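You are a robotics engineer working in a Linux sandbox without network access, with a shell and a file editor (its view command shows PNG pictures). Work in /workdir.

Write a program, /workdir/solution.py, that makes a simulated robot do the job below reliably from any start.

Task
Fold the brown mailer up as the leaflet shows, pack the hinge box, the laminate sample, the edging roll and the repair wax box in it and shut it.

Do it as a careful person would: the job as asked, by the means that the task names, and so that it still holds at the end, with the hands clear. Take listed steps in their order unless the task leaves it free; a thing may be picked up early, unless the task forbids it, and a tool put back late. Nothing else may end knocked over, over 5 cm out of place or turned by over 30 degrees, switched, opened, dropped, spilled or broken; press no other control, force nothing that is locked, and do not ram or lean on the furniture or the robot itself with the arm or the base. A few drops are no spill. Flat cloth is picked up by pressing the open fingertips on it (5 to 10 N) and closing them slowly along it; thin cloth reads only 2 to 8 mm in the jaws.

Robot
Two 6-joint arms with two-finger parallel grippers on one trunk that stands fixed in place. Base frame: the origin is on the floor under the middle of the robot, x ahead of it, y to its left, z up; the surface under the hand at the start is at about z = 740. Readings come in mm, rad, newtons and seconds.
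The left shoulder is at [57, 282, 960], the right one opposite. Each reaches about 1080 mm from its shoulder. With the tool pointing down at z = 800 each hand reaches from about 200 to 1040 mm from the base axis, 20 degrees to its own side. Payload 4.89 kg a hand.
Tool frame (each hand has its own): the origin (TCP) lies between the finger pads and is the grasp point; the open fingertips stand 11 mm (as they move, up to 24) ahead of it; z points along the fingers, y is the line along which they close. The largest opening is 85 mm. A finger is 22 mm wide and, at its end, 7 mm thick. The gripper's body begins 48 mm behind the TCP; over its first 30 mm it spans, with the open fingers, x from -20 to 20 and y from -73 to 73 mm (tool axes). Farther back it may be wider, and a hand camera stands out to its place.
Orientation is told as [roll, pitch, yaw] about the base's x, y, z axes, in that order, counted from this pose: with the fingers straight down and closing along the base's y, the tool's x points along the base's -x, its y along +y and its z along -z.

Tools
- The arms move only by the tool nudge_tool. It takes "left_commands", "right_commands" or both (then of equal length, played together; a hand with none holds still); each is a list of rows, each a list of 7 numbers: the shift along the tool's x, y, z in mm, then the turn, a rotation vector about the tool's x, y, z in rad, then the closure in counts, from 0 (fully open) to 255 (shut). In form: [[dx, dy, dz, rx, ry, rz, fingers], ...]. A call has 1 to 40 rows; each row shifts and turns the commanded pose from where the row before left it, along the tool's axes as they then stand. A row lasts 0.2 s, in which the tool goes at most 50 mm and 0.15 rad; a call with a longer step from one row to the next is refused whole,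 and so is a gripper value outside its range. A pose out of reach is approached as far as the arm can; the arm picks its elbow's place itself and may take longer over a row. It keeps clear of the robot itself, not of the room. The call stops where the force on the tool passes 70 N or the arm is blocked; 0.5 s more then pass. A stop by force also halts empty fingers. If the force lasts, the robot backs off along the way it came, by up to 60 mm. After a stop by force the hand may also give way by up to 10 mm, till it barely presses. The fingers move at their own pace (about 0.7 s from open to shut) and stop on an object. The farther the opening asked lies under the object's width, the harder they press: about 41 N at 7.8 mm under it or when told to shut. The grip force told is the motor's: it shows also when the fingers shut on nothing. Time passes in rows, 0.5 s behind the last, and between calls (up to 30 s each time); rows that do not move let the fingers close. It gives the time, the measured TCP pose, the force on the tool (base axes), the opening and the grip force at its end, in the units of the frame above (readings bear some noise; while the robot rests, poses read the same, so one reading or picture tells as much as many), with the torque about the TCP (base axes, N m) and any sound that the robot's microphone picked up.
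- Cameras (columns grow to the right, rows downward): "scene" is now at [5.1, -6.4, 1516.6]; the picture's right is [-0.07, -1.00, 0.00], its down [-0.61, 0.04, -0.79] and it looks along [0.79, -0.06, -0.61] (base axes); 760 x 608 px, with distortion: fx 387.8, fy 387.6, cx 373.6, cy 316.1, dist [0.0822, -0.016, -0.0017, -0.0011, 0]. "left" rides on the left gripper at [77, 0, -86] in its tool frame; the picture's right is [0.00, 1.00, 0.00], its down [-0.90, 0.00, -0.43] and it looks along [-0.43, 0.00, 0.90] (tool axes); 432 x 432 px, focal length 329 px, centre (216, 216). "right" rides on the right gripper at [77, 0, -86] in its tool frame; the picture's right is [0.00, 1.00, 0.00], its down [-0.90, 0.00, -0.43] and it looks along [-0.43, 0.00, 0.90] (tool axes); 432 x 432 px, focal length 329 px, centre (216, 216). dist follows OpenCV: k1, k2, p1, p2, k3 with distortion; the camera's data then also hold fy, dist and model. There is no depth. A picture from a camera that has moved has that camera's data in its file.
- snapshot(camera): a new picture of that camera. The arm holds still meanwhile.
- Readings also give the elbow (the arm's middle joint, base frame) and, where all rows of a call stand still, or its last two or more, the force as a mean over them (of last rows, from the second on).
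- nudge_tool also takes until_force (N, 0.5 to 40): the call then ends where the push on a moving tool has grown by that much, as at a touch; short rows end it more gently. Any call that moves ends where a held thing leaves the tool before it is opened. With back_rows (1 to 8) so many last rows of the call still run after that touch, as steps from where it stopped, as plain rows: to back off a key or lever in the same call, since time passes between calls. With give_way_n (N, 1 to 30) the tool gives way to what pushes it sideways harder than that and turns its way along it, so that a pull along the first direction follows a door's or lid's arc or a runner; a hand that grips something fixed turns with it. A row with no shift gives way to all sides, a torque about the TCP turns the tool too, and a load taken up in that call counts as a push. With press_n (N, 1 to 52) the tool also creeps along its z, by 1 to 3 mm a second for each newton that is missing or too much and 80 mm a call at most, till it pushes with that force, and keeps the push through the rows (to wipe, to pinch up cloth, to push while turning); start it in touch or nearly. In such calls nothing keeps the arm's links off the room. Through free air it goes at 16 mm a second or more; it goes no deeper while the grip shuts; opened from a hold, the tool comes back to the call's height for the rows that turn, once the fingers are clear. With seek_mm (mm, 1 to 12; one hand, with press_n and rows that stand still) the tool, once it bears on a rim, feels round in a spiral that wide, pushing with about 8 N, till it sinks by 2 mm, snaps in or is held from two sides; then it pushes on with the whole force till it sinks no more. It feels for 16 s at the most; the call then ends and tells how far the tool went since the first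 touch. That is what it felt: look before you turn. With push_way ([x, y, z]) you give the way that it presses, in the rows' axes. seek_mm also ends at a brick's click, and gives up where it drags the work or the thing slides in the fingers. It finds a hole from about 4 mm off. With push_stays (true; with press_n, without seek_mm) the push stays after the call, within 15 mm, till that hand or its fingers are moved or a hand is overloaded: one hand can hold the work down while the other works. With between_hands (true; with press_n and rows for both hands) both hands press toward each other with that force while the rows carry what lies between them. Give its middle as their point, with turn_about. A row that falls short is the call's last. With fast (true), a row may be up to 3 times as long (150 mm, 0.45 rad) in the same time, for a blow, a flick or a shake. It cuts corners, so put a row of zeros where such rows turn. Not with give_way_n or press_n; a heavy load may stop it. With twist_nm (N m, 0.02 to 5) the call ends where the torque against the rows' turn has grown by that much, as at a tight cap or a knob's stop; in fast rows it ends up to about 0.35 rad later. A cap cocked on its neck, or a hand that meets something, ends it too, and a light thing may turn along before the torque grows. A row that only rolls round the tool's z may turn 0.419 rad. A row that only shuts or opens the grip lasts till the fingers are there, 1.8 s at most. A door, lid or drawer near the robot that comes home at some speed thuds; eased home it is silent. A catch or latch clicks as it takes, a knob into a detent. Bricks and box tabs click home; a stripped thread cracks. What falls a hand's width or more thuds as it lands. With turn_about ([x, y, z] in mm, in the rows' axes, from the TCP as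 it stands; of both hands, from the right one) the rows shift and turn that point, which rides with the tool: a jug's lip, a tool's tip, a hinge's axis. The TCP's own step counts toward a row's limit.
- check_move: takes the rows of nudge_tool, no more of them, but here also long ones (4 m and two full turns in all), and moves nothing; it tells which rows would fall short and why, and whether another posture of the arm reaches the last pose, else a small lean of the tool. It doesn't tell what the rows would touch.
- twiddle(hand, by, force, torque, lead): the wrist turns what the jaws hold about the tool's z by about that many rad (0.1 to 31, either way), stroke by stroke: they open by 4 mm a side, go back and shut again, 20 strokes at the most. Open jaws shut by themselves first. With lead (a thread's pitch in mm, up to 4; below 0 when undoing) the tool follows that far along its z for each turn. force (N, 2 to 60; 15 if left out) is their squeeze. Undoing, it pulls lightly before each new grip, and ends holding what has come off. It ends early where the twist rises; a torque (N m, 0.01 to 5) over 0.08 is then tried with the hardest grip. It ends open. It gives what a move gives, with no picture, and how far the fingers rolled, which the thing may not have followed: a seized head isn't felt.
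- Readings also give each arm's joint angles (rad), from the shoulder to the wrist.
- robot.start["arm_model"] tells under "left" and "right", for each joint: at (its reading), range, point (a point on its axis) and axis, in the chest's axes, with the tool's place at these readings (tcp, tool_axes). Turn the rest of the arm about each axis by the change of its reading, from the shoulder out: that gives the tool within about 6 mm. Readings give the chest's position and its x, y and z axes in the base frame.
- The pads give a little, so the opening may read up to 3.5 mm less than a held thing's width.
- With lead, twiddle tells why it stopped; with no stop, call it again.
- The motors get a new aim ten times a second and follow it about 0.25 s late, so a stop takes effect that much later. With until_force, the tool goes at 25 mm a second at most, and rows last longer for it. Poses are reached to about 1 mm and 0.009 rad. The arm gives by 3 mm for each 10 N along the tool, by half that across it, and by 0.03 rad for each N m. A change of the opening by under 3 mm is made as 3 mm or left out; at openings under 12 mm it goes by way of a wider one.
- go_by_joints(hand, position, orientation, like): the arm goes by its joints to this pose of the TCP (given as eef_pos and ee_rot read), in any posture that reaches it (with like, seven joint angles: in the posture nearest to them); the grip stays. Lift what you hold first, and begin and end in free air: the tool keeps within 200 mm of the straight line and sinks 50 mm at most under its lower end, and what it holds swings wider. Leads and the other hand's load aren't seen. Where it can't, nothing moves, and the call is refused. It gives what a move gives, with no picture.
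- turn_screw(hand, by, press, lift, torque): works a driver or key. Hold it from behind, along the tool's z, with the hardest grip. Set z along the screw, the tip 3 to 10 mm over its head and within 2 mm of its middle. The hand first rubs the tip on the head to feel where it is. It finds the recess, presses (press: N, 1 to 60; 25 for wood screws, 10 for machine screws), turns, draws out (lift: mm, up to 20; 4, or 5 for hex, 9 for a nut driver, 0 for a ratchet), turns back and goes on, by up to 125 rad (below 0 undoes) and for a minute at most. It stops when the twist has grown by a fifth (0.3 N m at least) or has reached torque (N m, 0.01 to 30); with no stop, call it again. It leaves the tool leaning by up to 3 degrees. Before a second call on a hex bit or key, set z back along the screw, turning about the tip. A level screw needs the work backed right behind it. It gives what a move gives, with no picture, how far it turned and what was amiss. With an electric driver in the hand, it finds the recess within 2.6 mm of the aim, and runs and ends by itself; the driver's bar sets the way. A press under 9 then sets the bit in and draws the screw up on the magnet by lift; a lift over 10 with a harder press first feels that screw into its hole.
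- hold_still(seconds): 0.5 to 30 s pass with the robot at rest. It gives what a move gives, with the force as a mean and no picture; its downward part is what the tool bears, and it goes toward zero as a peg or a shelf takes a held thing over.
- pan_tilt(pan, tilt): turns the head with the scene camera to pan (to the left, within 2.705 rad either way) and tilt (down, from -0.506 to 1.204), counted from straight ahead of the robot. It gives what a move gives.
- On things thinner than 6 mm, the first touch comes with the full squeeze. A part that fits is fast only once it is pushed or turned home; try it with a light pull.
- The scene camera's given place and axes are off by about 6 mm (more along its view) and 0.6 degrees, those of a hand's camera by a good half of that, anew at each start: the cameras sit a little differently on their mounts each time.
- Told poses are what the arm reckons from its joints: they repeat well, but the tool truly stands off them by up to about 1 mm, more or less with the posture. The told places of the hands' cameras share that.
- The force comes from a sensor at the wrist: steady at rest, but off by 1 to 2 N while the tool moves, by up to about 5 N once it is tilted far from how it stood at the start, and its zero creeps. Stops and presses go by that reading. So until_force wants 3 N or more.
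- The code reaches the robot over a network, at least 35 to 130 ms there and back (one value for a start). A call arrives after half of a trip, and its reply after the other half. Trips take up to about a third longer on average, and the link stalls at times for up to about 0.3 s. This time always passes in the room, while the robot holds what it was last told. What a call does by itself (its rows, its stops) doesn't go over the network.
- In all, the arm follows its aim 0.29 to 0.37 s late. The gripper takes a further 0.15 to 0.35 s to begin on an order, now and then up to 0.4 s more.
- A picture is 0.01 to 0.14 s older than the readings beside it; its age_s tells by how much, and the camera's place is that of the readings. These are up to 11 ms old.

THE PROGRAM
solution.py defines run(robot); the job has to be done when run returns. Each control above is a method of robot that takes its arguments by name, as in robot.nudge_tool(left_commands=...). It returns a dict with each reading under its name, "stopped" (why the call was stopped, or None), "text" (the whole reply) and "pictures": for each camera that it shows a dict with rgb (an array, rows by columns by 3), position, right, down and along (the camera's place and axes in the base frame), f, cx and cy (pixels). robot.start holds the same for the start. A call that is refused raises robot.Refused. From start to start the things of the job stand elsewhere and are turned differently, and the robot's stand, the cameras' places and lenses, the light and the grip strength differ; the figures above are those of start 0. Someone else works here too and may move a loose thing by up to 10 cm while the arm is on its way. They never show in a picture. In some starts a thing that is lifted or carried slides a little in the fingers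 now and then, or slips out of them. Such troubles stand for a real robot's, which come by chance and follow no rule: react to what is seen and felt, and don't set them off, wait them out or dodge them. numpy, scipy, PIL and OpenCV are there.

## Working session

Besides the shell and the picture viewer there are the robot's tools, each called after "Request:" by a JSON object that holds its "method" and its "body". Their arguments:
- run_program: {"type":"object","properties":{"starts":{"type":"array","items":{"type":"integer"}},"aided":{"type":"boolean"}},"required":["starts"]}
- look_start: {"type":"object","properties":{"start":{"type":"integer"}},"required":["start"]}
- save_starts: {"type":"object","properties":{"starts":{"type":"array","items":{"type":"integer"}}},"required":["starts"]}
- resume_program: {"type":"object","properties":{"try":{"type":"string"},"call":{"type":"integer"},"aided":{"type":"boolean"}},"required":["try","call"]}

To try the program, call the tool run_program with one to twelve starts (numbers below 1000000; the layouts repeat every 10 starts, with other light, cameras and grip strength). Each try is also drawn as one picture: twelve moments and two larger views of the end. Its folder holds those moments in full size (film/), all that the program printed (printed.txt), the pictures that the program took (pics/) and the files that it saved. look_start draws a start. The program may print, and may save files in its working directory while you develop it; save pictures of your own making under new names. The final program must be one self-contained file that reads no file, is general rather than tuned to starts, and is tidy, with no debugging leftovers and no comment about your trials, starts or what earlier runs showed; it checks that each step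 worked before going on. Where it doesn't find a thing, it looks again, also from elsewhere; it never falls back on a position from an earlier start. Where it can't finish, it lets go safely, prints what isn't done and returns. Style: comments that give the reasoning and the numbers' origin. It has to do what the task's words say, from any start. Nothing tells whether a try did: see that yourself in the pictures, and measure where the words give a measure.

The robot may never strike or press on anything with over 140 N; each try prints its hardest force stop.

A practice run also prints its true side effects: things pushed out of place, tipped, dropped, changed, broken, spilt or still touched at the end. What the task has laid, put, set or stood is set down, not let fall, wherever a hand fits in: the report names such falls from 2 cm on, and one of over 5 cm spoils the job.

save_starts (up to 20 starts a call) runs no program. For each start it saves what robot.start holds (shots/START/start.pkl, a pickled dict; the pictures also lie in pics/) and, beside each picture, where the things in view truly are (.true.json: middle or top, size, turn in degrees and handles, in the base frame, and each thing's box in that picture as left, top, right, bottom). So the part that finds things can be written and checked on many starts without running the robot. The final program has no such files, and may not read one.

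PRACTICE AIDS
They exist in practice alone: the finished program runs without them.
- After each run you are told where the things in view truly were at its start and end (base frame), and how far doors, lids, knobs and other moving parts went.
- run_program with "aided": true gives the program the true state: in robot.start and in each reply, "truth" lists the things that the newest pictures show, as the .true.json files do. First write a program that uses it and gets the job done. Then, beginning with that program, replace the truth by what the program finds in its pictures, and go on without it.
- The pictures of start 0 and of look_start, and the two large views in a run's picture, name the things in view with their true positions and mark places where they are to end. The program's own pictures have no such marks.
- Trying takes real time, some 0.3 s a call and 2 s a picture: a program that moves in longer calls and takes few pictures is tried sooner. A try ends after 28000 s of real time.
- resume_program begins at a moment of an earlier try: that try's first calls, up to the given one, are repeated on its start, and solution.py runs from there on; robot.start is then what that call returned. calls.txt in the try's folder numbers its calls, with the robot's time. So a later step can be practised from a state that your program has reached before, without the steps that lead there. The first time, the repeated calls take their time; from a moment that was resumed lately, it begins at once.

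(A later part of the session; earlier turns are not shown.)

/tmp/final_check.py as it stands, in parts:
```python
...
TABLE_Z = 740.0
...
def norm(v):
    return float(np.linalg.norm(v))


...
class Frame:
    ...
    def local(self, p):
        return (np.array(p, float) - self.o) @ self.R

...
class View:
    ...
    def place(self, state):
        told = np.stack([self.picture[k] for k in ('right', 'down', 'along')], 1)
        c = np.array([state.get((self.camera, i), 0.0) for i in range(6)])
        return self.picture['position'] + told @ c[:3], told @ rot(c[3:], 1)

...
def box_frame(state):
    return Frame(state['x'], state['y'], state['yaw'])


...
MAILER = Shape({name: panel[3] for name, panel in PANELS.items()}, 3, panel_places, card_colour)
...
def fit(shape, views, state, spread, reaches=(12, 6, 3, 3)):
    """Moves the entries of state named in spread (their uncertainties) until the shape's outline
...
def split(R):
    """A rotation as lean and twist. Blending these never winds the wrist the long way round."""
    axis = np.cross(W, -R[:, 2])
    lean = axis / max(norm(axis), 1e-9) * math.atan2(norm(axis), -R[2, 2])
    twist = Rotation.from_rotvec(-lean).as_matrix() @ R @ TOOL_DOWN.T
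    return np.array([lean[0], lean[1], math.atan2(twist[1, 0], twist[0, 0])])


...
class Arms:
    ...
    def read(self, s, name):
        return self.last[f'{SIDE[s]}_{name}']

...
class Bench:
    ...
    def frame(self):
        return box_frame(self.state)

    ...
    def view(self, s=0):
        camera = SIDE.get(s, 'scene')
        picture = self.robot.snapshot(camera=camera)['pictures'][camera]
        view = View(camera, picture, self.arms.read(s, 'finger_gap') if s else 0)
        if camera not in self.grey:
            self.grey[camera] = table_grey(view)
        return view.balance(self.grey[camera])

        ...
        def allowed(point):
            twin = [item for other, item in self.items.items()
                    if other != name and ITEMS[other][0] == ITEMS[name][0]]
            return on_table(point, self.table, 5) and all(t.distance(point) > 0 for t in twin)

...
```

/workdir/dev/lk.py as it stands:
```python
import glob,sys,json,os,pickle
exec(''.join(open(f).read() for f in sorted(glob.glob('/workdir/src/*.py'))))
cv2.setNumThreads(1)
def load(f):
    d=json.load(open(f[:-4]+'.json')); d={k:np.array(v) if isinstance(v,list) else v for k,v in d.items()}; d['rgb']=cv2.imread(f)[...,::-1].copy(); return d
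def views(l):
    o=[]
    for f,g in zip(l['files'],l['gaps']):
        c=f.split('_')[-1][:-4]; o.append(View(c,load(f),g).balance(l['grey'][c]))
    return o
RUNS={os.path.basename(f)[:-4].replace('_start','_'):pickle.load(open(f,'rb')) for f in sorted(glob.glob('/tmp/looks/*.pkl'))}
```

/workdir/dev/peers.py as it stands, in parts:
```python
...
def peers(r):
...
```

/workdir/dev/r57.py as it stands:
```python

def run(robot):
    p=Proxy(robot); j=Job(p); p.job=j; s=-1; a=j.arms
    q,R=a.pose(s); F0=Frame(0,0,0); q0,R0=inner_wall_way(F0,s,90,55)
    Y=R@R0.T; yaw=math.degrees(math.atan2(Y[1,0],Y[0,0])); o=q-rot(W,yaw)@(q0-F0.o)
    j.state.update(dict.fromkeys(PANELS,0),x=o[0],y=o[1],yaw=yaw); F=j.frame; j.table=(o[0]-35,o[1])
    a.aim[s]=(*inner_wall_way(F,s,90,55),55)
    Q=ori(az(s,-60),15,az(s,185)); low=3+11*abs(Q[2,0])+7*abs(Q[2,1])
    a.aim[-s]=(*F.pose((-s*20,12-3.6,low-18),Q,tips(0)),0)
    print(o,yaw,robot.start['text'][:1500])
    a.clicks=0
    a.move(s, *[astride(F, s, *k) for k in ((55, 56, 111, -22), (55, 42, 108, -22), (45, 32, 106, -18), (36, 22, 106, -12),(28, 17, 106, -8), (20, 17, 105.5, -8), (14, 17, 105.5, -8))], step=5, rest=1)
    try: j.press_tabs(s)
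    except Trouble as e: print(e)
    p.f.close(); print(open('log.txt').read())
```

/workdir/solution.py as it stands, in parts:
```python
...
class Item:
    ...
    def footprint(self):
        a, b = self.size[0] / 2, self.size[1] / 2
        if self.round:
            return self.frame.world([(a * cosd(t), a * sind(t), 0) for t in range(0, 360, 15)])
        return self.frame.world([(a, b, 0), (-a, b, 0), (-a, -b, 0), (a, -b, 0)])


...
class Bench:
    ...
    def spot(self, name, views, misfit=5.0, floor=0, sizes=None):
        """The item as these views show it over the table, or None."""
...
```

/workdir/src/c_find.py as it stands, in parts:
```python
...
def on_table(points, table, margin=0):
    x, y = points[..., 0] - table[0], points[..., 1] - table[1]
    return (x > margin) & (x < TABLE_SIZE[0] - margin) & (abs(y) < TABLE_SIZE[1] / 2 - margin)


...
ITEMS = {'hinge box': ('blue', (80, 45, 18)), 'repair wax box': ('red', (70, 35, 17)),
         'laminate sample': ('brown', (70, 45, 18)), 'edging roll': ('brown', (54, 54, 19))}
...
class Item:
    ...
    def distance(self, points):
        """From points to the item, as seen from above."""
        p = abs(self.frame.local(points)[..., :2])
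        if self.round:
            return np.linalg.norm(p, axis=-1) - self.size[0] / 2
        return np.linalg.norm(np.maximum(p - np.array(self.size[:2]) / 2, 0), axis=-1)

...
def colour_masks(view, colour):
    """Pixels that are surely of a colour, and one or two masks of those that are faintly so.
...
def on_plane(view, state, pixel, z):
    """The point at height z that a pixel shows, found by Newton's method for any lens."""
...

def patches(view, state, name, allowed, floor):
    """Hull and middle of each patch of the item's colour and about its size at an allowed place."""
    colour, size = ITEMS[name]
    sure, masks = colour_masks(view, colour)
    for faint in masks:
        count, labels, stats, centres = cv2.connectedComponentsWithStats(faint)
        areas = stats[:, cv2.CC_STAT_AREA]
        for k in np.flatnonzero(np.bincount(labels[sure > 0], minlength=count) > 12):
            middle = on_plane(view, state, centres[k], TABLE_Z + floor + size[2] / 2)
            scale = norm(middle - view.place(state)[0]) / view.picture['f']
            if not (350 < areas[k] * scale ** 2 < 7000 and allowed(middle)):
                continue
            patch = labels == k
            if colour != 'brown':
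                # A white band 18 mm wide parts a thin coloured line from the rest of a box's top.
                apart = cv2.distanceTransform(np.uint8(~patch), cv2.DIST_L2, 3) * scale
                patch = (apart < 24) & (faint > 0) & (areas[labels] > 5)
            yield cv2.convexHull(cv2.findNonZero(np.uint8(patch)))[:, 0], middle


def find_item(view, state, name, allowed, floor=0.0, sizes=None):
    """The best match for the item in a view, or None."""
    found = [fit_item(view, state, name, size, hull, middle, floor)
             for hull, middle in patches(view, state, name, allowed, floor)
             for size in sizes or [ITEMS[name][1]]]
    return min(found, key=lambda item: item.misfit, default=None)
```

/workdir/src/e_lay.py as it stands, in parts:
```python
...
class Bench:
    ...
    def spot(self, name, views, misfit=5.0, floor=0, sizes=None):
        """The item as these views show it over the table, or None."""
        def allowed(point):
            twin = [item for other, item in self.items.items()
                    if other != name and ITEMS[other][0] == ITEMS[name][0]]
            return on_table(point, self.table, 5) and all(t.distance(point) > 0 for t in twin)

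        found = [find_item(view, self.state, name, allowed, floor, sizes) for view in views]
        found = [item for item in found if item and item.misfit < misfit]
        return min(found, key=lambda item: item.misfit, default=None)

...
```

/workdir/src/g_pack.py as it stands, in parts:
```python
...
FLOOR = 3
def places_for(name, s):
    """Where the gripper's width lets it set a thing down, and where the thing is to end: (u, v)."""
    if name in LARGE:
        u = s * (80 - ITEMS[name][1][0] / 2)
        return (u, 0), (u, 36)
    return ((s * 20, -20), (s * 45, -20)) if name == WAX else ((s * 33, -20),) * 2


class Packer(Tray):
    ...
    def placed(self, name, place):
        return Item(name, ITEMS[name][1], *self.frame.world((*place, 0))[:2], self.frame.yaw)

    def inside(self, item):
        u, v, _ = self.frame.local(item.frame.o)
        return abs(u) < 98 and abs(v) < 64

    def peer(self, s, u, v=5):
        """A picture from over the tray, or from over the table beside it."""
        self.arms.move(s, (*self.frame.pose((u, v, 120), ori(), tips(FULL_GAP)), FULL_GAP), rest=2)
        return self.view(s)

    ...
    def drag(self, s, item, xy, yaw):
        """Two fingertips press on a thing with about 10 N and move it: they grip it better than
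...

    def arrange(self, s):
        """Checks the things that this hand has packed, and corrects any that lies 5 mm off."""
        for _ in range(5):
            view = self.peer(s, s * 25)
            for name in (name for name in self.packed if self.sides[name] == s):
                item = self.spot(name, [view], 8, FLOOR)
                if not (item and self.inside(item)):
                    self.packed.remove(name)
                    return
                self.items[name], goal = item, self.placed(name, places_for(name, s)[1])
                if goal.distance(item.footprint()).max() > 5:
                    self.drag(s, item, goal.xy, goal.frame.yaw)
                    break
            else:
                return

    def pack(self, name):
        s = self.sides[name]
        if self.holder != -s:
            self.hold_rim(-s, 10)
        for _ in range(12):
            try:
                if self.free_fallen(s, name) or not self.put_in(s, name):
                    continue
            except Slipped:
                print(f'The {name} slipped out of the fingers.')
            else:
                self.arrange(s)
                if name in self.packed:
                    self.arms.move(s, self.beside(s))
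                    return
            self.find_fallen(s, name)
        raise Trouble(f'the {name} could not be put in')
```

View /tmp/m.png

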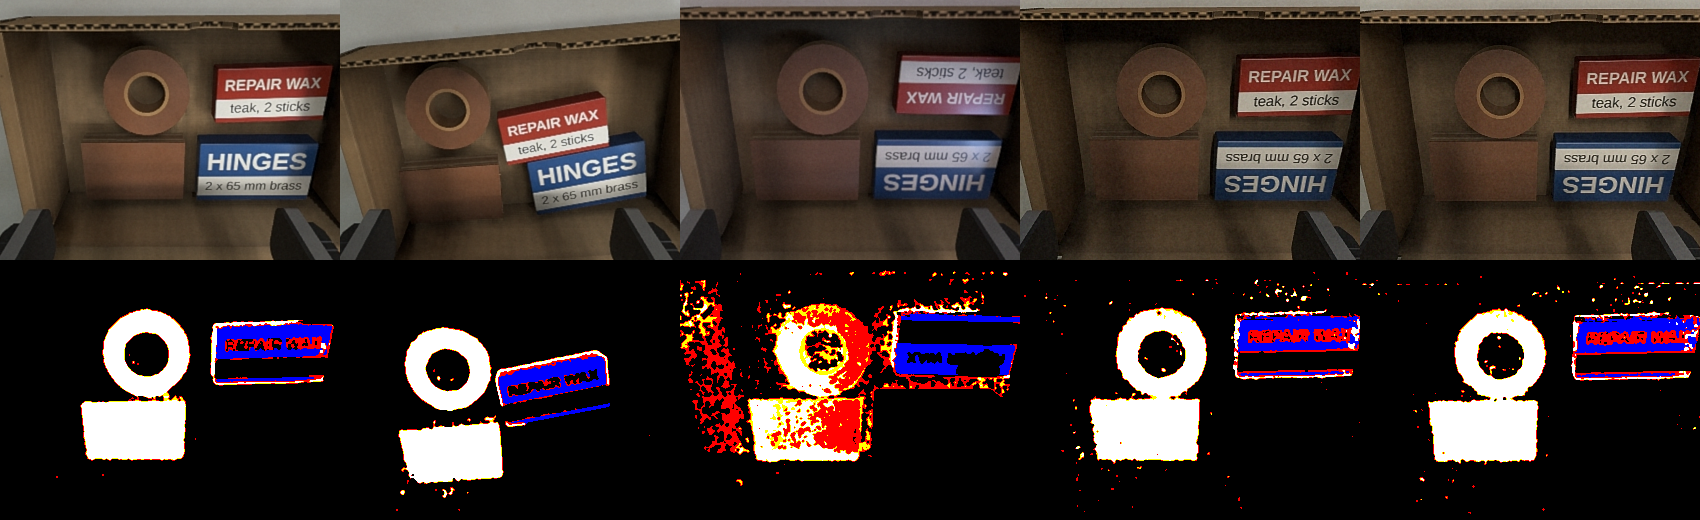

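```bash
cd /workdir && python3 - <<'E'
p='src/c_find.py'; s=open(p).read()
a=s.index('def patches('); b=s.index('def find_item(')
s=s[:a]+'''def distance_to(mask, scale):
    return cv2.distanceTransform(np.uint8(mask == 0), cv2.DIST_L2, 5) * scale


def solid_parts(patch, scale):
    """The two brown things make one patch when they touch. It is cleared of specks under 6 mm and
    cut at necks under 30 mm; both things are 45 mm wide or more, the roll's hole included."""
    patch = distance_to(distance_to(~patch, scale) > 3, scale) <= 3
    outlines = cv2.findContours(np.uint8(patch), cv2.RETR_EXTERNAL, cv2.CHAIN_APPROX_SIMPLE)[0]
    filled = cv2.drawContours(np.uint8(patch), outlines, -1, 1, -1)
    count, cores = cv2.connectedComponents(np.uint8(distance_to(1 - filled, scale) > 15))
    apart = [distance_to(cores == k, scale) for k in range(1, count)]
    return [patch & (own <= np.minimum(np.min(apart, 0), 22)) for own in apart]


def patches(view, state, name, allowed, floor):
    """Hull and middle of each patch of the item's colour and about its size at an allowed place."""
    colour, size = ITEMS[name]
    sure, masks = colour_masks(view, colour)

    def locate(patch):
        pixels = cv2.findNonZero(np.uint8(patch))[:, 0]
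        middle = on_plane(view, state, pixels.mean(0), TABLE_Z + floor + size[2] / 2)
        scale = norm(middle - view.place(state)[0]) / view.picture['f']
        return middle, scale, len(pixels) * scale ** 2

    for faint in masks:
        _, labels, stats, _ = cv2.connectedComponentsWithStats(faint)
        for k in np.flatnonzero(np.bincount(labels[sure > 0]) > 12):
            whole = labels == k
            _, scale, area = locate(whole)
            merged = colour == 'brown' and 3800 < area < 30000
            for patch in [whole] + (solid_parts(whole, scale) if merged else []):
                middle, scale, area = locate(patch)
                if not (350 < area < 7000 and allowed(middle)):
                    continue
                if colour != 'brown':
                    # A white band 18 mm wide parts a thin coloured line from the rest of a box's top.
                    patch = ((distance_to(patch, scale) < 24) & (faint > 0)
                             & (stats[labels, cv2.CC_STAT_AREA] > 5))
                hull = cv2.convexHull(cv2.findNonZero(np.uint8(patch)))[:, 0]
                # The blurred rim of the red box is brown too, but it is hollow.
                if colour != 'brown' or (patch & (faint > 0)).sum() > 0.45 * cv2.contourArea(hull):
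                    yield hull, middle


'''+s[b:]
s=s.replace("(patch & (faint > 0)).sum() > 0.45","patch.sum() > 0.45")
open(p,'w').write(s)
E
python3 dev/peers.py /tmp/new.pkl | cut -c1-110; cat dev/itemreg.py
```

```text
hinge box 81 none 0 mean [-39.2  35.6   1.    1.7] sd [1.2 1.1 0.2 0.9] max [-35.3  37.1   1.3   4.8]
repair wax box 40 none 40 mean [-44.6 -19.9   0.6   2.2] sd [0.9 1.3 0.1 0.9] max [-42.7 -17.2   0.8   4.6]
laminate sample 85 none 0 mean [43.6 35.   0.6  2.7] sd [1.6 1.7 0.2 1.4] max [46.3 38.1  1.   5. ]
edging roll 47 none 41 mean [ 32.7 -18.8   0.7   1.8] sd [1.3 0.7 0.3 0.7] max [ 36.5 -16.7   2.3   3.7]
062_42 335_right laminate sample (40.5, 34.6, 0.7, 4.8)
062_43 371_right laminate sample (40.9, 34.6, 0.8, 4.6)
062_46 378_right laminate sample (42.5, 31.9, 0.6, 4.6)
064_50 347_right laminate sample (39.3, 32.2, 0.5, 6.9)
064_50 347_right edging roll (-42.2, -17.9, 7.0, 75.1)
064_50 357_right edging roll (-43.0, -18.5, 7.0, 75.9)
064_53 346_right laminate sample (40.3, 32.8, 0.4, 5.7)
064_54 357_right laminate sample (41.1, 33.7, 0.6, 4.6)
064_54 366_right laminate sample (41.2, 33.9, 0.9, 4.6)
064_54 385_right laminate sample (57.0, 50.3, 1.6, 20.7)
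064_54 385_right edging roll (57.1, -9.2, 1.0, 26.4)
064_55 309_left repair wax box (-42.6, -14.2, 0.6, 6.8)
064_55 354_right edging roll (98.1, -25.6, 6.1, 65.2)
067_61 366_right laminate sample (45.2, 31.4, 0.5, 4.7)
067_61 416_right laminate sample (45.7, 31.2, 0.9, 4.8)
067_61 435_right laminate sample (45.3, 31.4, 0.9, 5.0)
067_61 454_right laminate sample (45.6, 31.9, 0.9, 4.6)
067_68 389_left hinge box (-35.3, 35.4, 1.1, 4.8)
067_68 389_left repair wax box (-43.7, -23.0, 0.6, 4.6)
068_75 343_right laminate sample (44.0, 32.0, 0.5, 4.6)
068_75 373_right laminate sample (57.4, 50.2, 0.8, 19.9)
068_75 373_right edging roll (69.5, 3.6, 1.2, 43.4)
068_75 383_right laminate sample (60.2, 28.2, 7.4, 23.2)
068_75 392_right laminate sample (60.6, 28.4, 7.5, 23.1)
068_75 402_right laminate sample (60.1, 29.0, 7.5, 22.3)
068_76 363_right laminate sample (41.5, 32.5, 0.4, 4.9)
068_76 384_right laminate sample (41.5, 32.2, 0.7, 5.1)
exec(open('/workdir/dev/off.py').read())
from multiprocessing import Pool
new=find_item; G=dict(globals()); exec(open('/tmp/src_old/c_find.py').read(),G); old=G['find_item']
def one(f):
    v,st,table,T=lv(f); out=[]
    if v.camera=='scene' or table is None or (v.camera,0) not in st: return out
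    for n in ('laminate sample',ROLL):
        if n not in T or T[n]['tilt']>3: continue
        c=np.array(T[n]['centre']); it=Item(n,ITEMS[n][1],*c[:2],T[n]['yaw']); px=v.project(it.footprint()+18*W,st)
        if sample(v.free,px).min()<.99 or norm(c-v.place(st)[0])>400 or v.last[v.camera+'_finger_gap']<80: continue
        fl=3*(c[2]>751); r=[]
        for fn in (old,new):
            g=fn(v,st,n,lambda p:norm((p-c)[:2])<45,fl); r+=[it.distance(g.footprint()).max() if g else 99,g.misfit if g else 99]
        out.append((f[5:],n[0],fl,*r))
    return out
R=[r for o in Pool(8).map(one,sorted(glob.glob('runs/05[3589]_start*/v*.pkl')),20) for r in o]
for n in 'le':
  for fl in (0,3):
    A=np.array([r[3:] for r in R if r[1]==n and r[2]==fl]); print(n,fl,len(A),'median',np.median(A,0).round(1),'p90',np.percentile(A,90,axis=0).round(1),'misfit>3',(A[:,1]>3).sum(),(A[:,3]>3).sum(),'bad accepted',((A[:,0]>4)&(A[:,1]<3)).sum(),((A[:,2]>4)&(A[:,3]<3)).sum())
for r in R:
    if r[5]>r[3]+1.5 and r[5]>3: print(r[:3],np.round(r[3:],1))
```

```bash
cd /workdir && python3 - <<'E'
p='src/c_find.py'; s=open(p).read()
s=s.replace("cut at necks under 30 mm;","cut at necks under 35 mm;").replace("distance_to(1 - filled, scale) > 15","distance_to(1 - filled, scale) > 17.5").replace("np.min(apart, 0), 22)","np.min(apart, 0), 25)")
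open(p,'w').write(s)
p='src/e_lay.py'; s=open(p).read()
old=s[s.index("        def allowed(point):"):s.index("        found = [find_item(view, self.state, name, allowed")]
new='''        # The brown things are alike in colour, and so is the red one where it is blurred.
        alike = [item for other, item in self.items.items()
                 if other != name and ITEMS[name][0] == 'brown' and ITEMS[other][0] != 'blue']

        def allowed(point):
            return on_table(point, self.table, 5) and all(it.distance(point) > 0 for it in alike)

'''
s=s.replace(old,new); open(p,'w').write(s)
E
python3 dev/peers.py /tmp/new.pkl | cut -c1-110 | awk 'NR<=4 || /64_54|68_75|roll/'; sed -i 's#/tmp/src_old/c_find.py#/tmp/c_find_old.py#' dev/itemreg.py; time python3 dev/itemreg.py | tail -12
```

```text
hinge box 81 none 0 mean [-39.2  35.6   1.    1.7] sd [1.2 1.1 0.2 0.9] max [-35.3  37.1   1.3   4.8]
repair wax box 40 none 40 mean [-44.6 -19.9   0.6   2.2] sd [0.9 1.3 0.1 0.9] max [-42.7 -17.2   0.8   4.6]
laminate sample 84 none 0 mean [43.6 35.   0.6  2.7] sd [1.6 1.7 0.2 1.4] max [46.3 38.1  1.3  5. ]
edging roll 47 none 40 mean [ 32.7 -18.8   0.7   1.8] sd [1.3 0.7 0.3 0.7] max [ 36.5 -16.7   2.4   3.7]
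064_54 357_right laminate sample (41.1, 33.7, 0.6, 4.6)
064_54 366_right laminate sample (41.2, 33.9, 0.8, 4.6)
064_54 385_right laminate sample (57.0, 50.3, 1.6, 20.7)
064_54 385_right edging roll (57.1, -9.2, 1.0, 26.4)
064_55 354_right edging roll (98.1, -25.6, 6.1, 65.2)
068_75 343_right laminate sample (44.0, 32.0, 0.5, 4.6)
068_75 373_right laminate sample (57.6, 49.6, 0.7, 19.3)
068_75 373_right edging roll (69.5, 3.7, 1.2, 43.5)
068_75 383_right laminate sample (57.5, 50.2, 0.9, 19.6)
068_75 383_right edging roll (69.8, 4.8, 1.2, 44.4)
068_75 392_right laminate sample (57.5, 50.6, 0.8, 20.1)
068_75 392_right edging roll (70.1, 5.2, 1.5, 44.8)
068_75 402_right laminate sample (57.0, 51.0, 0.8, 20.1)
068_75 402_right edging roll (69.8, 5.4, 1.3, 44.8)
l 0 86 median [1.8 0.6 1.8 0.6] p90 [3.2 0.8 3.2 0.8] misfit>3 0 0 bad accepted 2 2
l 3 99 median [11.7  3.9 11.7  3.9] p90 [99. 99. 99. 99.] misfit>3 52 52 bad accepted 2 2
e 0 89 median [1.5 0.6 1.5 0.6] p90 [2.9 0.9 2.9 0.9] misfit>3 2 2 bad accepted 0 0
e 3 76 median [22.7  9.2 14.7  6.6] p90 [99. 99. 99. 99.] misfit>3 43 42 bad accepted 11 12
('053_start6/v346.pkl', 'e', np.int64(3)) [38.2 15.3 99.  99. ]
('059_start31/v325.pkl', 'l', np.int64(3)) [11.7  3.9 99.  99. ]
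('059_start36/v346.pkl', 'e', np.int64(3)) [41.3 12.  99.  99. ]
real	0m27.797s
user	0m48.072s
sys	0m4.955s
```

```bash
cd /workdir && cat > /tmp/g.py <<'E'
exec(open('/workdir/dev/peers.py').read().split('def one')[0])
def one(r):
    out=[]
    for j,s,b,v in peers(r):
        st,ag=fit(MAILER,[v],j.state,{'x':8,'y':8,'yaw':3,'front':1},(24,16,10,6,3,3))
        out.append((r,b,s,ag,*j.frame.local(box_frame(st).o)[:2].round(1).tolist(),round(float(st['yaw']-j.state['yaw']),1)))
    return out
O=sum(Pool().map(one,RUNS),[])
A=np.array([o[2:] for o in O],float); big=(abs(A[:,2:4]).max(1)>2.5)|(abs(A[:,4])>1.2)
for s in(1,-1):
    B=A[~big&(A[:,0]==s)]; print(s,len(B),B.mean(0).round(1),B.std(0).round(1),B.min(0))
for o,x in zip(O,big):
    if x: print(*o)
E
python3 /tmp/g.py | head -40
```

```text
1 71 [ 1.  78.  -1.7  0.4 -0.2] [0.  3.4 0.6 0.7 0.1] [ 1.  71.  -2.5 -0.7 -0.4]
-1 68 [-1.  78.9  1.5  0.4 -0.2] [0.  4.9 0.7 1.  0.1] [-1.  63.  -0.3 -2.5 -0.4]
062_44 336_right 1 75 -3.3 -1.1 -0.5
062_44 357_right 1 77 -3.2 -0.5 -0.5
062_47 301_right 1 80 -3.2 1.3 -0.3
062_48 382_left -1 77 2.9 0.9 -0.2
062_48 409_left -1 85 2.9 0.9 -0.2
062_49 348_left -1 84 3.0 1.4 -0.3
062_49 375_left -1 92 2.8 1.6 -0.4
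064_51 333_left -1 77 1.2 -2.6 -0.1
064_54 263_left -1 72 2.8 0.5 -0.2
064_54 291_left -1 72 2.7 0.7 -0.1
064_54 385_right 1 77 0.8 9.7 4.1
064_56 356_right 1 73 -2.6 0.5 -0.2
064_58 423_right 1 80 -2.9 0.5 -0.1
064_58 444_right 1 81 -3.0 0.4 -0.1
064_59 363_left -1 86 2.9 0.8 -0.3
064_59 390_left -1 88 2.7 0.9 -0.3
067_61 366_right 1 78 -2.7 -0.6 -0.3
067_64 371_right 1 77 -3.9 0.0 -0.4
067_64 392_right 1 78 -3.7 -0.2 -0.3
067_65 327_right 1 78 -2.9 0.7 -0.3
067_66 369_right 1 77 -2.6 0.8 -0.1
067_69 358_left -1 75 4.3 0.9 -0.1
067_69 385_left -1 83 4.4 0.9 -0.1
067_73 361_right 1 80 -2.6 1.3 0.0
067_73 408_right 1 77 -2.8 1.4 0.0
068_71 352_right 1 77 -2.6 0.4 -0.4
068_72 291_left -1 80 -1.2 2.7 -0.3
068_72 319_left -1 76 -1.4 2.6 -0.2
068_75 373_right 1 80 0.6 8.8 3.1
068_75 383_right 1 81 0.6 8.7 3.1
068_75 392_right 1 83 0.5 8.7 3.2
068_75 402_right 1 75 0.3 8.8 3.2
068_76 363_right 1 77 -2.6 0.1 -0.3
068_76 384_right 1 81 -2.6 -0.2 -0.2
068_76 393_right 1 76 -2.7 -0.3 -0.2
```

```bash
cd /workdir && python3 - <<'E'
p='src/g_pack.py'; s=open(p).read()
a=s.index('    def arrange(self, s):'); b=s.index('    def pack(self, name):')
s=s[:a]+'''    def follow_tray(self, view):
        """Pushing things about in the tray can shift it. One view from above places it only to
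        about 4 mm and half a degree, so smaller changes are not believed."""
        state, agree = fit(MAILER, [view], self.state, {'x': 8, 'y': 8, 'yaw': 3, 'front': 1},
                           (24, 16, 10, 6, 3, 3))
        old, new = self.frame, box_frame(state)
        if agree > 50 and (norm(new.o - old.o) > 6 or abs(new.yaw - old.yaw) > 1.5):
            self.state = state

    def arrange(self, s):
        """Checks the things that this hand has packed, the last one first, and corrects any that
        lies 5 mm off."""
        for _ in range(5):
            view = self.peer(s, s * 25)
            self.follow_tray(view)
            for name in [name for name in reversed(self.packed) if self.sides[name] == s]:
                # A sheen that spoils one picture falls elsewhere in the next.
                item = (self.spot(name, [view], 3, FLOOR)
                        or self.spot(name, [view, self.peer(s, s * 50)], 8, FLOOR))
                if not (item and self.inside(item)):
                    self.packed.remove(name)
                    return
                self.items[name], goal = item, self.placed(name, places_for(name, s)[1])
                if goal.distance(item.footprint()).max() > 5:
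                    self.drag(s, item, goal.xy, goal.frame.yaw)
                    break
            else:
                return

'''+s[b:]
open(p,'w').write(s)
E
./mk && cat src/*.py dev/hooks.py dev/r57.py > solution.py && sed -i 's/,robot.start\[.text.\]\[:1500\])/)/' solution.py && sed -n 152,156p runs/068_start60/calls.txt
```

```text
152 290.8 s snapshot
153 290.9 s snapshot
154 294.8 s nudge_tool
155 298.7 s nudge_tool
156 300.4 s nudge_tool
```

Request:
{"method": "resume_program", "body": {"try": "068_start60", "call": 154, "aided": true}}

```text
start 60: the program ran to its end; ended at 332 s after 21 calls; force stops 1, the hardest at 88 N; side effects: spares mailer is still touched; spares mailer left side is still touched; spares mailer left roll is still touched; spares mailer left inner is still touched; picture: runs/069_start60/film.png
truly, at the start (base frame, mm): brown mailer middle [732.0, -31.0, 741.0], turned -113.0 degrees; hinge box middle [770.0, 417.0, 749.0], turned -20.0 degrees; brown mailer inside top [736.0, -32.0, 743.0], turned -113.0 degrees; laminate sample middle [858.0, -321.0, 749.0], turned 146.0 degrees; edging roll middle [678.0, -456.0, 749.0], turned -45.0 degrees; repair wax box middle [623.0, 159.0, 748.0], turned -150.0 degrees; brown mailer left front ear middle [696.0, 124.0, 741.0], turned to -0.0 degrees (shut 90.0, open 0.0); brown mailer left inner wall middle [813.0, 157.0, 741.0], turned to 0.0 degrees (shut 90.0, open 0.0); brown mailer left wall top middle [799.0, 125.0, 741.0], turned to 0.0 degrees (shut 90.0, open 0.0); brown mailer left outer wall middle [785.0, 93.0, 741.0], turned to 0.0 degrees (shut 90.0, open 0.0); brown mailer front wall middle [645.0, 7.0, 741.0], turned to 0.0 degrees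 (shut 90.0, open 0.0); brown mailer right inner wall middle [651.0, -218.0, 741.0], turned to 0.0 degrees (shut 90.0, open 0.0); brown mailer left back ear middle [869.0, 50.0, 741.0], turned to 0.0 degrees (shut 90.0, open 0.0); brown mailer right wall top middle [665.0, -187.0, 741.0], turned to 0.0 degrees (shut 90.0, open 0.0); brown mailer right front ear middle [595.0, -112.0, 741.0], turned to -0.0 degrees (shut 90.0, open 0.0); brown mailer right outer wall middle [679.0, -155.0, 741.0], turned to 0.0 degrees (shut 90.0, open 0.0)
truly, at the end (base frame, mm): brown mailer middle [613.0, -23.0, 741.0], turned -90.0 degrees; hinge box middle [770.0, 417.0, 749.0], turned -20.0 degrees; brown mailer inside top [617.0, -23.0, 743.0], turned -90.0 degrees; laminate sample middle [858.0, -321.0, 749.0], turned 146.0 degrees; edging roll middle [678.0, -456.0, 749.0], turned -45.0 degrees; repair wax box middle [696.0, 281.0, 748.0], turned -150.0 degrees; brown mailer left inner wall middle [613.0, 74.0, 773.0], turned to 86.1 degrees (shut 90.0, open 0.0); brown mailer left outer wall middle [613.0, 81.0, 773.0], turned to 89.6 degrees (shut 90.0, open 0.0); brown mailer left front ear middle [578.0, 77.0, 771.0], turned to 89.6 degrees (shut 90.0, open 0.0); brown mailer left wall top middle [613.0, 77.0, 804.0], turned to 94.3 degrees (shut 90.0, open 0.0); brown mailer left back ear middle [648.0, 77.0, 771.0], turned to 89.6 degrees (shut 90.0, open 0.0); brown mailer back wall middle [677.0, -23.0, 773.0], turned to 90.9 degrees (shut 90.0, open 0.0); brown mailer right back ear middle [648.0, -124.0, 771.0], turned to 87.4 degrees (shut 90.0, open 0.0); brown mailer front wall middle [550.0, -23.0, 773.0], turned to 91.1 degrees (shut 90.0, open 0.0); brown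 mailer right front ear middle [578.0, -124.0, 771.0], turned to 86.8 degrees (shut 90.0, open 0.0); brown mailer right outer wall middle [613.0, -158.0, 741.0], turned to 0.0 degrees (shut 90.0, open 0.0)
truly, parts that move: brown mailer left front ear turns from 90 (shut) to 0 (open) degrees: -0 at the start, -78.9 to 158.8 on the way, 89.6 at the end; brown mailer left inner wall turns from 90 (shut) to 0 (open) degrees: 0 at the start, 0 to 113.1 on the way, 86.1 at the end; brown mailer left wall top turns from 90 (shut) to 0 (open) degrees: 0 at the start, 0 to 94.3 on the way, 94.3 at the end; brown mailer left outer wall turns from 90 (shut) to 0 (open) degrees: 0 at the start, 0 to 90.4 on the way, 89.6 at the end; brown mailer front wall turns from 90 (shut) to 0 (open) degrees: 0 at the start, -2 to 161.7 on the way, 91.1 at the end; brown mailer right inner wall turns from 90 (shut) to 0 (open) degrees: 0 at the start, 0 to 0 on the way, 0 at the end; brown mailer left back ear turns from 90 (shut) to 0 (open) degrees: 0 at the start, -78.9 to 158.2 on the way, 89.6 at the end; brown mailer right wall top turns from 90 (shut) to 0 (open) degrees: 0 at the start, 0 to 0.1 on the way, 0.1 at the end
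 lower:1356 L[-101,7,22]F[-1,-3,1]g10/4 R[24,15,3]F[12,4,33] | [-1,1,1]y-1 bw=91 fw=91 lbe=90 lfe=90 liw=113 low=90 lwt=67 rbe=87 rfe=87
6 lower:1356 L[-100,7,14]F[-5,-4,36]g10/5 R[24,15,2]F[10,6,32] | [-1,1,1]y-1 bw=91 fw=91 lbe=90 lfe=90 liw=111 low=90 lwt=69 rbe=87 rfe=87
7 lower:1356 L[-100,7,14]F[-5,-4,35]g10/5 R[24,15,3]F[10,6,31] | [-1,1,1]y-1 bw=91 fw=91 lbe=90 lfe=90 liw=110 low=90 lwt=70 rbe=87 rfe=87
8 lower:1356 L[-99,7,13]F[-12,-5,35]g15/0 R[24,15,3]F[10,6,32] | [-1,1,1]y-1 bw=91 fw=91 lbe=90 lfe=90 liw=109 low=90 lwt=70 rbe=87 rfe=87
9 lower:1356 L[-98,7,22]F[0,-1,-1]g16/0 R[24,15,3]F[10,4,33] | [-1,0,1]y-1 bw=91 fw=91 lbe=90 lfe=90 liw=110 low=90 lwt=69 rbe=87 rfe=87
10 lower:1356 L[-101,7,22]F[0,-3,2]g10/8 R[24,15,3]F[10,4,33] | [-1,0,1]y-1 bw=91 fw=91 lbe=90 lfe=90 liw=112 low=90 lwt=68 rbe=87 rfe=87
11 lower:1356 L[-101,8,15]F[-5,-4,38]g10/14 R[24,15,3]F[9,6,31] | [-1,0,1]y-1 bw=91 fw=91 lbe=90 lfe=90 liw=112 low=90 lwt=68 rbe=87 rfe=87
12 lower:1356 L[-101,8,14]F[-6,-5,54]g10/14 R[24,15,3]F[9,7,31] | [-1,0,1]y-1 bw=91 fw=91 lbe=90 lfe=90 liw=110 low=90 lwt=70 rbe=87 rfe=87
13 lower:1356 L[-100,6,12]F[-12,-7,52]g15/0 R[24,15,3]F[11,7,31] | [-1,0,1]y-1 bw=91 fw=91 lbe=90 lfe=90 liw=108 low=90 lwt=71 rbe=87 rfe=87
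14 lower:1356 L[-98,7,22]F[0,-1,-1]g15/0 R[24,15,3]F[11,4,33] | [-1,0,1]y-1 bw=91 fw=91 lbe=90 lfe=90 liw=109 low=90 lwt=70 rbe=87 rfe=87
15 lower:1356 L[-101,7,22]F[-1,1,0]g10/29 R[24,15,2]F[11,4,33] | [-1,0,1]y-1 bw=91 fw=91 lbe=90 lfe=90 liw=111 low=90 lwt=69 rbe=87 rfe=87
16 lower:1356 L[-101,8,15]F[-6,-4,38]g10/16 R[24,15,2]F[10,6,31] | [-1,0,1]y-1 bw=91 fw=91 lbe=90 lfe=90 liw=111 low=90 lwt=69 rbe=87 rfe=87
17 lower:1356 L[-101,7,14]F[-8,-5,60]g10/16 R[24,14,2]F[10,7,31] | [-1,0,1]y-1 bw=91 fw=91 lbe=90 lfe=90 liw=110 low=90 lwt=70 rbe=87 rfe=87
18 lower:1356 L[-99,7,12]F[-1,-3,6]g15/0 R[23,15,3]F[0,-3,5] | [-1,1,2]y-1 bw=91 fw=91 lbe=90 lfe=90 liw=86 low=90 lwt=93 rbe=87 rfe=87 TEXT ['heard: click,click','stopped in row 3 (left hand): the force on the tool passed its limit at 88 N (the readings are from after the ']
19 lower:1356 L[-98,8,12]F[-1,0,6]g15/0 R[24,15,2]F[10,5,32] | [-1,1,1]y-1 bw=91 fw=91 lbe=90 lfe=90 liw=86 low=90 lwt=93 rbe=87 rfe=87
20 lower:1356 L[-98,7,11]F[-7,-5,46]g15/1 R[24,15,2]F[10,6,31] | [-1,1,1]y-1 bw=91 fw=91 lbe=90 lfe=90 liw=86 low=90 lwt=94 rbe=87 rfe=87
21 lower:1356 L[-101,8,11]F[0,-2,-3]g10/21 R[24,15,2]F[10,4,33] | [-1,1,1]y-1 bw=91 fw=91 lbe=90 lfe=90 liw=86 low=90 lwt=94 rbe=87 rfe=87
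```

```bash
cd /workdir && ./mk final && cp solution.py keep/final_v5.py && grep -c "" solution.py && grep -n "open(\|truth\|imwrite\|pickle" solution.py; awk 'length>105' solution.py | wc -l; time python3 dev/replay.py '068_start7[01]'
```

```text
1835
4
real	0m9.071s
user	0m17.014s
sys	0m0.482s
```

Request:
{"method": "run_program", "body": {"starts": [75,54,80,81,82,84,85,86,87,88,89,93]}}

```text
start 75: the program ran to its end; ended at 760 s after 408 calls; force stops 0; side effects: none; picture: runs/070_start75/film.png
truly, at the start (base frame, mm): brown mailer middle [734.0, -28.0, 741.0], turned -91.0 degrees; hinge box middle [767.0, 327.0, 749.0], turned 34.0 degrees; brown mailer inside top [738.0, -28.0, 743.0], turned -91.0 degrees; laminate sample middle [781.0, -321.0, 749.0], turned -92.0 degrees; edging roll middle [647.0, -285.0, 749.0], turned 45.0 degrees; repair wax box middle [648.0, 302.0, 748.0], turned -20.0 degrees; brown mailer left inner wall middle [736.0, 176.0, 741.0], turned to 0.0 degrees (shut 90.0, open 0.0); brown mailer left wall top middle [736.0, 142.0, 741.0], turned to 0.0 degrees (shut 90.0, open 0.0); brown mailer right inner wall middle [731.0, -232.0, 741.0], turned to 0.0 degrees (shut 90.0, open 0.0); brown mailer right front ear middle [638.0, -156.0, 741.0], turned to -0.0 degrees (shut 90.0, open 0.0); brown mailer right wall top middle [732.0, -198.0, 741.0], turned to 0.0 degrees (shut 90.0, open 0.0); brown mailer left outer wall middle [735.0, 107.0, 741.0], turned to 0.0 degrees (shut 90.0, open 0.0); brown mailer left front ear middle [641.0, 102.0, 741.0], turned to -0.0 degrees (shut 90.0, open 0.0); brown mailer right outer wall middle [732.0, -163.0, 741.0], turned to 0.0 degrees (shut 90.0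, open 0.0); brown mailer left back ear middle [829.0, 99.0, 741.0], turned to 0.0 degrees (shut 90.0, open 0.0); brown mailer right back ear middle [826.0, -158.0, 741.0], turned to 0.0 degrees (shut 90.0, open 0.0)
truly, at the end (base frame, mm): brown mailer left wall top middle [650.0, 120.0, 804.0], turned to 91.9 degrees (shut 90.0, open 0.0); brown mailer right wall top middle [654.0, -81.0, 804.0], turned to 92.8 degrees (shut 90.0, open 0.0); brown mailer left outer wall middle [650.0, 123.0, 773.0], turned to 89.6 degrees (shut 90.0, open 0.0); brown mailer right outer wall middle [655.0, -84.0, 773.0], turned to 89.6 degrees (shut 90.0, open 0.0); brown mailer left inner wall middle [650.0, 116.0, 773.0], turned to 87.5 degrees (shut 90.0, open 0.0); brown mailer left lid wing middle [650.0, 110.0, 779.0], turned to 94.8 degrees (shut 90.0, open 0.0); brown mailer right lid wing middle [654.0, -71.0, 779.0], turned to 93.0 degrees (shut 90.0, open 0.0); brown mailer right inner wall middle [654.0, -77.0, 773.0], turned to 86.6 degrees (shut 90.0, open 0.0); brown mailer lid middle [653.0, 20.0, 802.0], turned to 91.3 degrees (shut 90.0, open 0.0); brown mailer tuck flap middle [591.0, 18.0, 772.0], turned to 88.3 degrees (shut 90.0, open 0.0); brown mailer front wall middle [588.0, 18.0, 773.0], turned to 89.5 degrees (shut 90.0, open 0.0); brown mailer back wall middle [716.0, 21.0, 773.0], turned to 90.8 degrees (shut 90.0, open 0.0); leaflet middle [1052.0, 395.0, 873.0], turned -91.0 degrees
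truly, parts that move: brown mailer left inner wall turns from 90 (shut) to 0 (open) degrees: 0 at the start, 0 to 110.4 on the way, 87.5 at the end; brown mailer left wall top turns from 90 (shut) to 0 (open) degrees: 0 at the start, 0 to 94.1 on the way, 91.9 at the end; brown mailer right inner wall turns from 90 (shut) to 0 (open) degrees: 0 at the start, 0 to 109.2 on the way, 86.6 at the end; brown mailer right front ear turns from 90 (shut) to 0 (open) degrees: -0 at the start, -77.2 to 159 on the way, 89.6 at the end; brown mailer right wall top turns from 90 (shut) to 0 (open) degrees: 0 at the start, 0 to 94.1 on the way, 92.8 at the end; brown mailer left outer wall turns from 90 (shut) to 0 (open) degrees: 0 at the start, 0 to 90.4 on the way, 89.6 at the end; brown mailer left front ear turns from 90 (shut) to 0 (open) degrees: -0 at the start, -78.9 to 159.2 on the way, 89.6 at the end; brown mailer right outer wall turns from 90 (shut) to 0 (open) degrees: 0 at the start, 0 to 90.4 on the way, 89.6 at the end
The mailer is folded, packed and shut.

start 54: the program ran to its end; ended at 732 s after 404 calls; force stops 0; side effects: none; picture: runs/070_start54/film.png
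truly, at the start (base frame, mm): brown mailer middle [745.0, 28.0, 741.0], turned -101.0 degrees; hinge box middle [750.0, 361.0, 749.0], turned -165.0 degrees; brown mailer inside top [749.0, 28.0, 743.0], turned -101.0 degrees; laminate sample middle [797.0, -330.0, 749.0], turned -84.0 degrees; edging roll middle [701.0, -380.0, 749.0], turned 41.0 degrees; repair wax box middle [930.0, 274.0, 748.0], turned 171.0 degrees; brown mailer left front ear middle [678.0, 173.0, 741.0], turned to -0.0 degrees (shut 90.0, open 0.0); brown mailer right inner wall middle [706.0, -172.0, 741.0], turned to 0.0 degrees (shut 90.0, open 0.0); brown mailer left wall top middle [778.0, 195.0, 741.0], turned to 0.0 degrees (shut 90.0, open 0.0); brown mailer left inner wall middle [784.0, 229.0, 741.0], turned to 0.0 degrees (shut 90.0, open 0.0); brown mailer left outer wall middle [771.0, 161.0, 741.0], turned to 0.0 degrees (shut 90.0, open 0.0); brown mailer right wall top middle [713.0, -138.0, 741.0], turned to 0.0 degrees (shut 90.0, open 0.0); brown mailer front wall middle [652.0, 47.0, 741.0], turned to 0.0 degrees (shut 90.0, open 0.0); brown mailer right outer wall middle [719.0, -104.0, 741.0], turned to 0.0 degrees (shut 90.0, open 0.0); brown mailer right front ear middle [628.0, -80.0, 741.0], turned to -0.0 degrees (shut 90.0, open 0.0); brown mailer right back ear middle [813.0, -116.0, 741.0], turned to 0.0 degrees (shut 90.0, open 0.0)
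truly, at the end (base frame, mm): brown mailer left wall top middle [701.0, 123.0, 804.0], turned to 91.5 degrees (shut 90.0, open 0.0); brown mailer right wall top middle [706.0, -77.0, 804.0], turned to 92.2 degrees (shut 90.0, open 0.0); brown mailer left outer wall middle [701.0, 126.0, 773.0], turned to 89.6 degrees (shut 90.0, open 0.0); brown mailer right outer wall middle [706.0, -81.0, 773.0], turned to 89.6 degrees (shut 90.0, open 0.0); brown mailer left lid wing middle [701.0, 114.0, 779.0], turned to 92.0 degrees (shut 90.0, open 0.0); brown mailer left inner wall middle [701.0, 119.0, 773.0], turned to 87.9 degrees (shut 90.0, open 0.0); brown mailer right lid wing middle [706.0, -69.0, 779.0], turned to 90.9 degrees (shut 90.0, open 0.0); brown mailer right inner wall middle [706.0, -74.0, 773.0], turned to 87.2 degrees (shut 90.0, open 0.0); brown mailer lid middle [704.0, 23.0, 802.0], turned to 91.1 degrees (shut 90.0, open 0.0); brown mailer tuck flap middle [642.0, 21.0, 772.0], turned to 88.4 degrees (shut 90.0, open 0.0); brown mailer front wall middle [639.0, 21.0, 773.0], turned to 89.4 degrees (shut 90.0, open 0.0); brown mailer back wall middle [767.0, 24.0, 773.0], turned to 91.0 degrees (shut 90.0, open 0.0); leaflet middle [1100.0, 406.0, 873.0], turned -88.0 degrees
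truly, parts that move: brown mailer left front ear turns from 90 (shut) to 0 (open) degrees: -0 at the start, -78.9 to 158.7 on the way, 89.6 at the end; brown mailer right inner wall turns from 90 (shut) to 0 (open) degrees: 0 at the start, 0 to 104.2 on the way, 87.2 at the end; brown mailer left wall top turns from 90 (shut) to 0 (open) degrees: 0 at the start, 0 to 93.9 on the way, 91.5 at the end; brown mailer left inner wall turns from 90 (shut) to 0 (open) degrees: 0 at the start, 0 to 112 on the way, 87.9 at the end; brown mailer left outer wall turns from 90 (shut) to 0 (open) degrees: 0 at the start, 0 to 90.5 on the way, 89.6 at the end; brown mailer right wall top turns from 90 (shut) to 0 (open) degrees: 0 at the start, 0 to 94.1 on the way, 92.2 at the end; brown mailer front wall turns from 90 (shut) to 0 (open) degrees: 0 at the start, -1.9 to 161.7 on the way, 89.4 at the end; brown mailer right outer wall turns from 90 (shut) to 0 (open) degrees: 0 at the start, 0 to 90.4 on the way, 89.6 at the end
The mailer is folded, packed and shut.

start 80: the program ran to its end; ended at 794 s after 420 calls; force stops 0; side effects: none; picture: runs/070_start80/film.png
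truly, at the start (base frame, mm): brown mailer middle [732.0, -31.0, 741.0], turned -113.0 degrees; hinge box middle [770.0, 417.0, 749.0], turned -20.0 degrees; brown mailer inside top [736.0, -32.0, 743.0], turned -113.0 degrees; laminate sample middle [858.0, -321.0, 749.0], turned 146.0 degrees; edging roll middle [678.0, -456.0, 749.0], turned -45.0 degrees; repair wax box middle [623.0, 159.0, 748.0], turned -150.0 degrees; brown mailer right inner wall middle [651.0, -218.0, 741.0], turned to 0.0 degrees (shut 90.0, open 0.0); brown mailer right wall top middle [665.0, -187.0, 741.0], turned to 0.0 degrees (shut 90.0, open 0.0); brown mailer left front ear middle [696.0, 124.0, 741.0], turned to -0.0 degrees (shut 90.0, open 0.0); brown mailer right outer wall middle [679.0, -155.0, 741.0], turned to 0.0 degrees (shut 90.0, open 0.0); brown mailer right back ear middle [768.0, -186.0, 741.0], turned to 0.0 degrees (shut 90.0, open 0.0); brown mailer front wall middle [645.0, 7.0, 741.0], turned to 0.0 degrees (shut 90.0, open 0.0); brown mailer right front ear middle [595.0, -112.0, 741.0], turned to -0.0 degrees (shut 90.0, open 0.0); brown mailer right lid wing middle [862.0, -212.0, 741.0], turned to 0.0 degrees (shut 90.0, open 0.0); brown mailer left outer wall middle [785.0, 93.0, 741.0], turned to 0.0 degrees (shut 90.0, open 0.0); brown mailer left wall top middle [799.0, 125.0, 741.0], turned to 0.0 degrees (shut 90.0, open 0.0)
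truly, at the end (base frame, mm): brown mailer middle [655.0, -33.0, 741.0], turned -89.0 degrees; hinge box middle [690.0, 7.0, 752.0], turned -89.0 degrees; brown mailer inside top [659.0, -33.0, 743.0], turned -89.0 degrees; laminate sample middle [692.0, -80.0, 752.0], turned -89.0 degrees; edging roll middle [636.0, -67.0, 752.0], turned -44.0 degrees; repair wax box middle [634.0, 13.0, 751.0], turned -88.0 degrees; brown mailer left wall top middle [654.0, 68.0, 804.0], turned to 91.7 degrees (shut 90.0, open 0.0); brown mailer right wall top middle [657.0, -133.0, 804.0], turned to 93.0 degrees (shut 90.0, open 0.0); brown mailer left outer wall middle [654.0, 71.0, 773.0], turned to 89.6 degrees (shut 90.0, open 0.0); brown mailer right outer wall middle [657.0, -136.0, 773.0], turned to 89.6 degrees (shut 90.0, open 0.0); brown mailer left lid wing middle [655.0, 59.0, 779.0], turned to 91.8 degrees (shut 90.0, open 0.0); brown mailer left inner wall middle [654.0, 64.0, 773.0], turned to 87.7 degrees (shut 90.0, open 0.0); brown mailer right lid wing middle [657.0, -123.0, 779.0], turned to 93.4 degrees (shut 90.0, open 0.0); brown mailer right inner wall middle [657.0, -129.0, 773.0], turned to 86.4 degrees (shut 90.0, open 0.0); brown mailer lid middle [656.0, -33.0, 802.0], turned to 91.3 degrees (shut 90.0, open 0.0); brown mailer tuck flap middle [594.0, -33.0, 772.0], turned to 88.2 degrees (shut 90.0, open 0.0)
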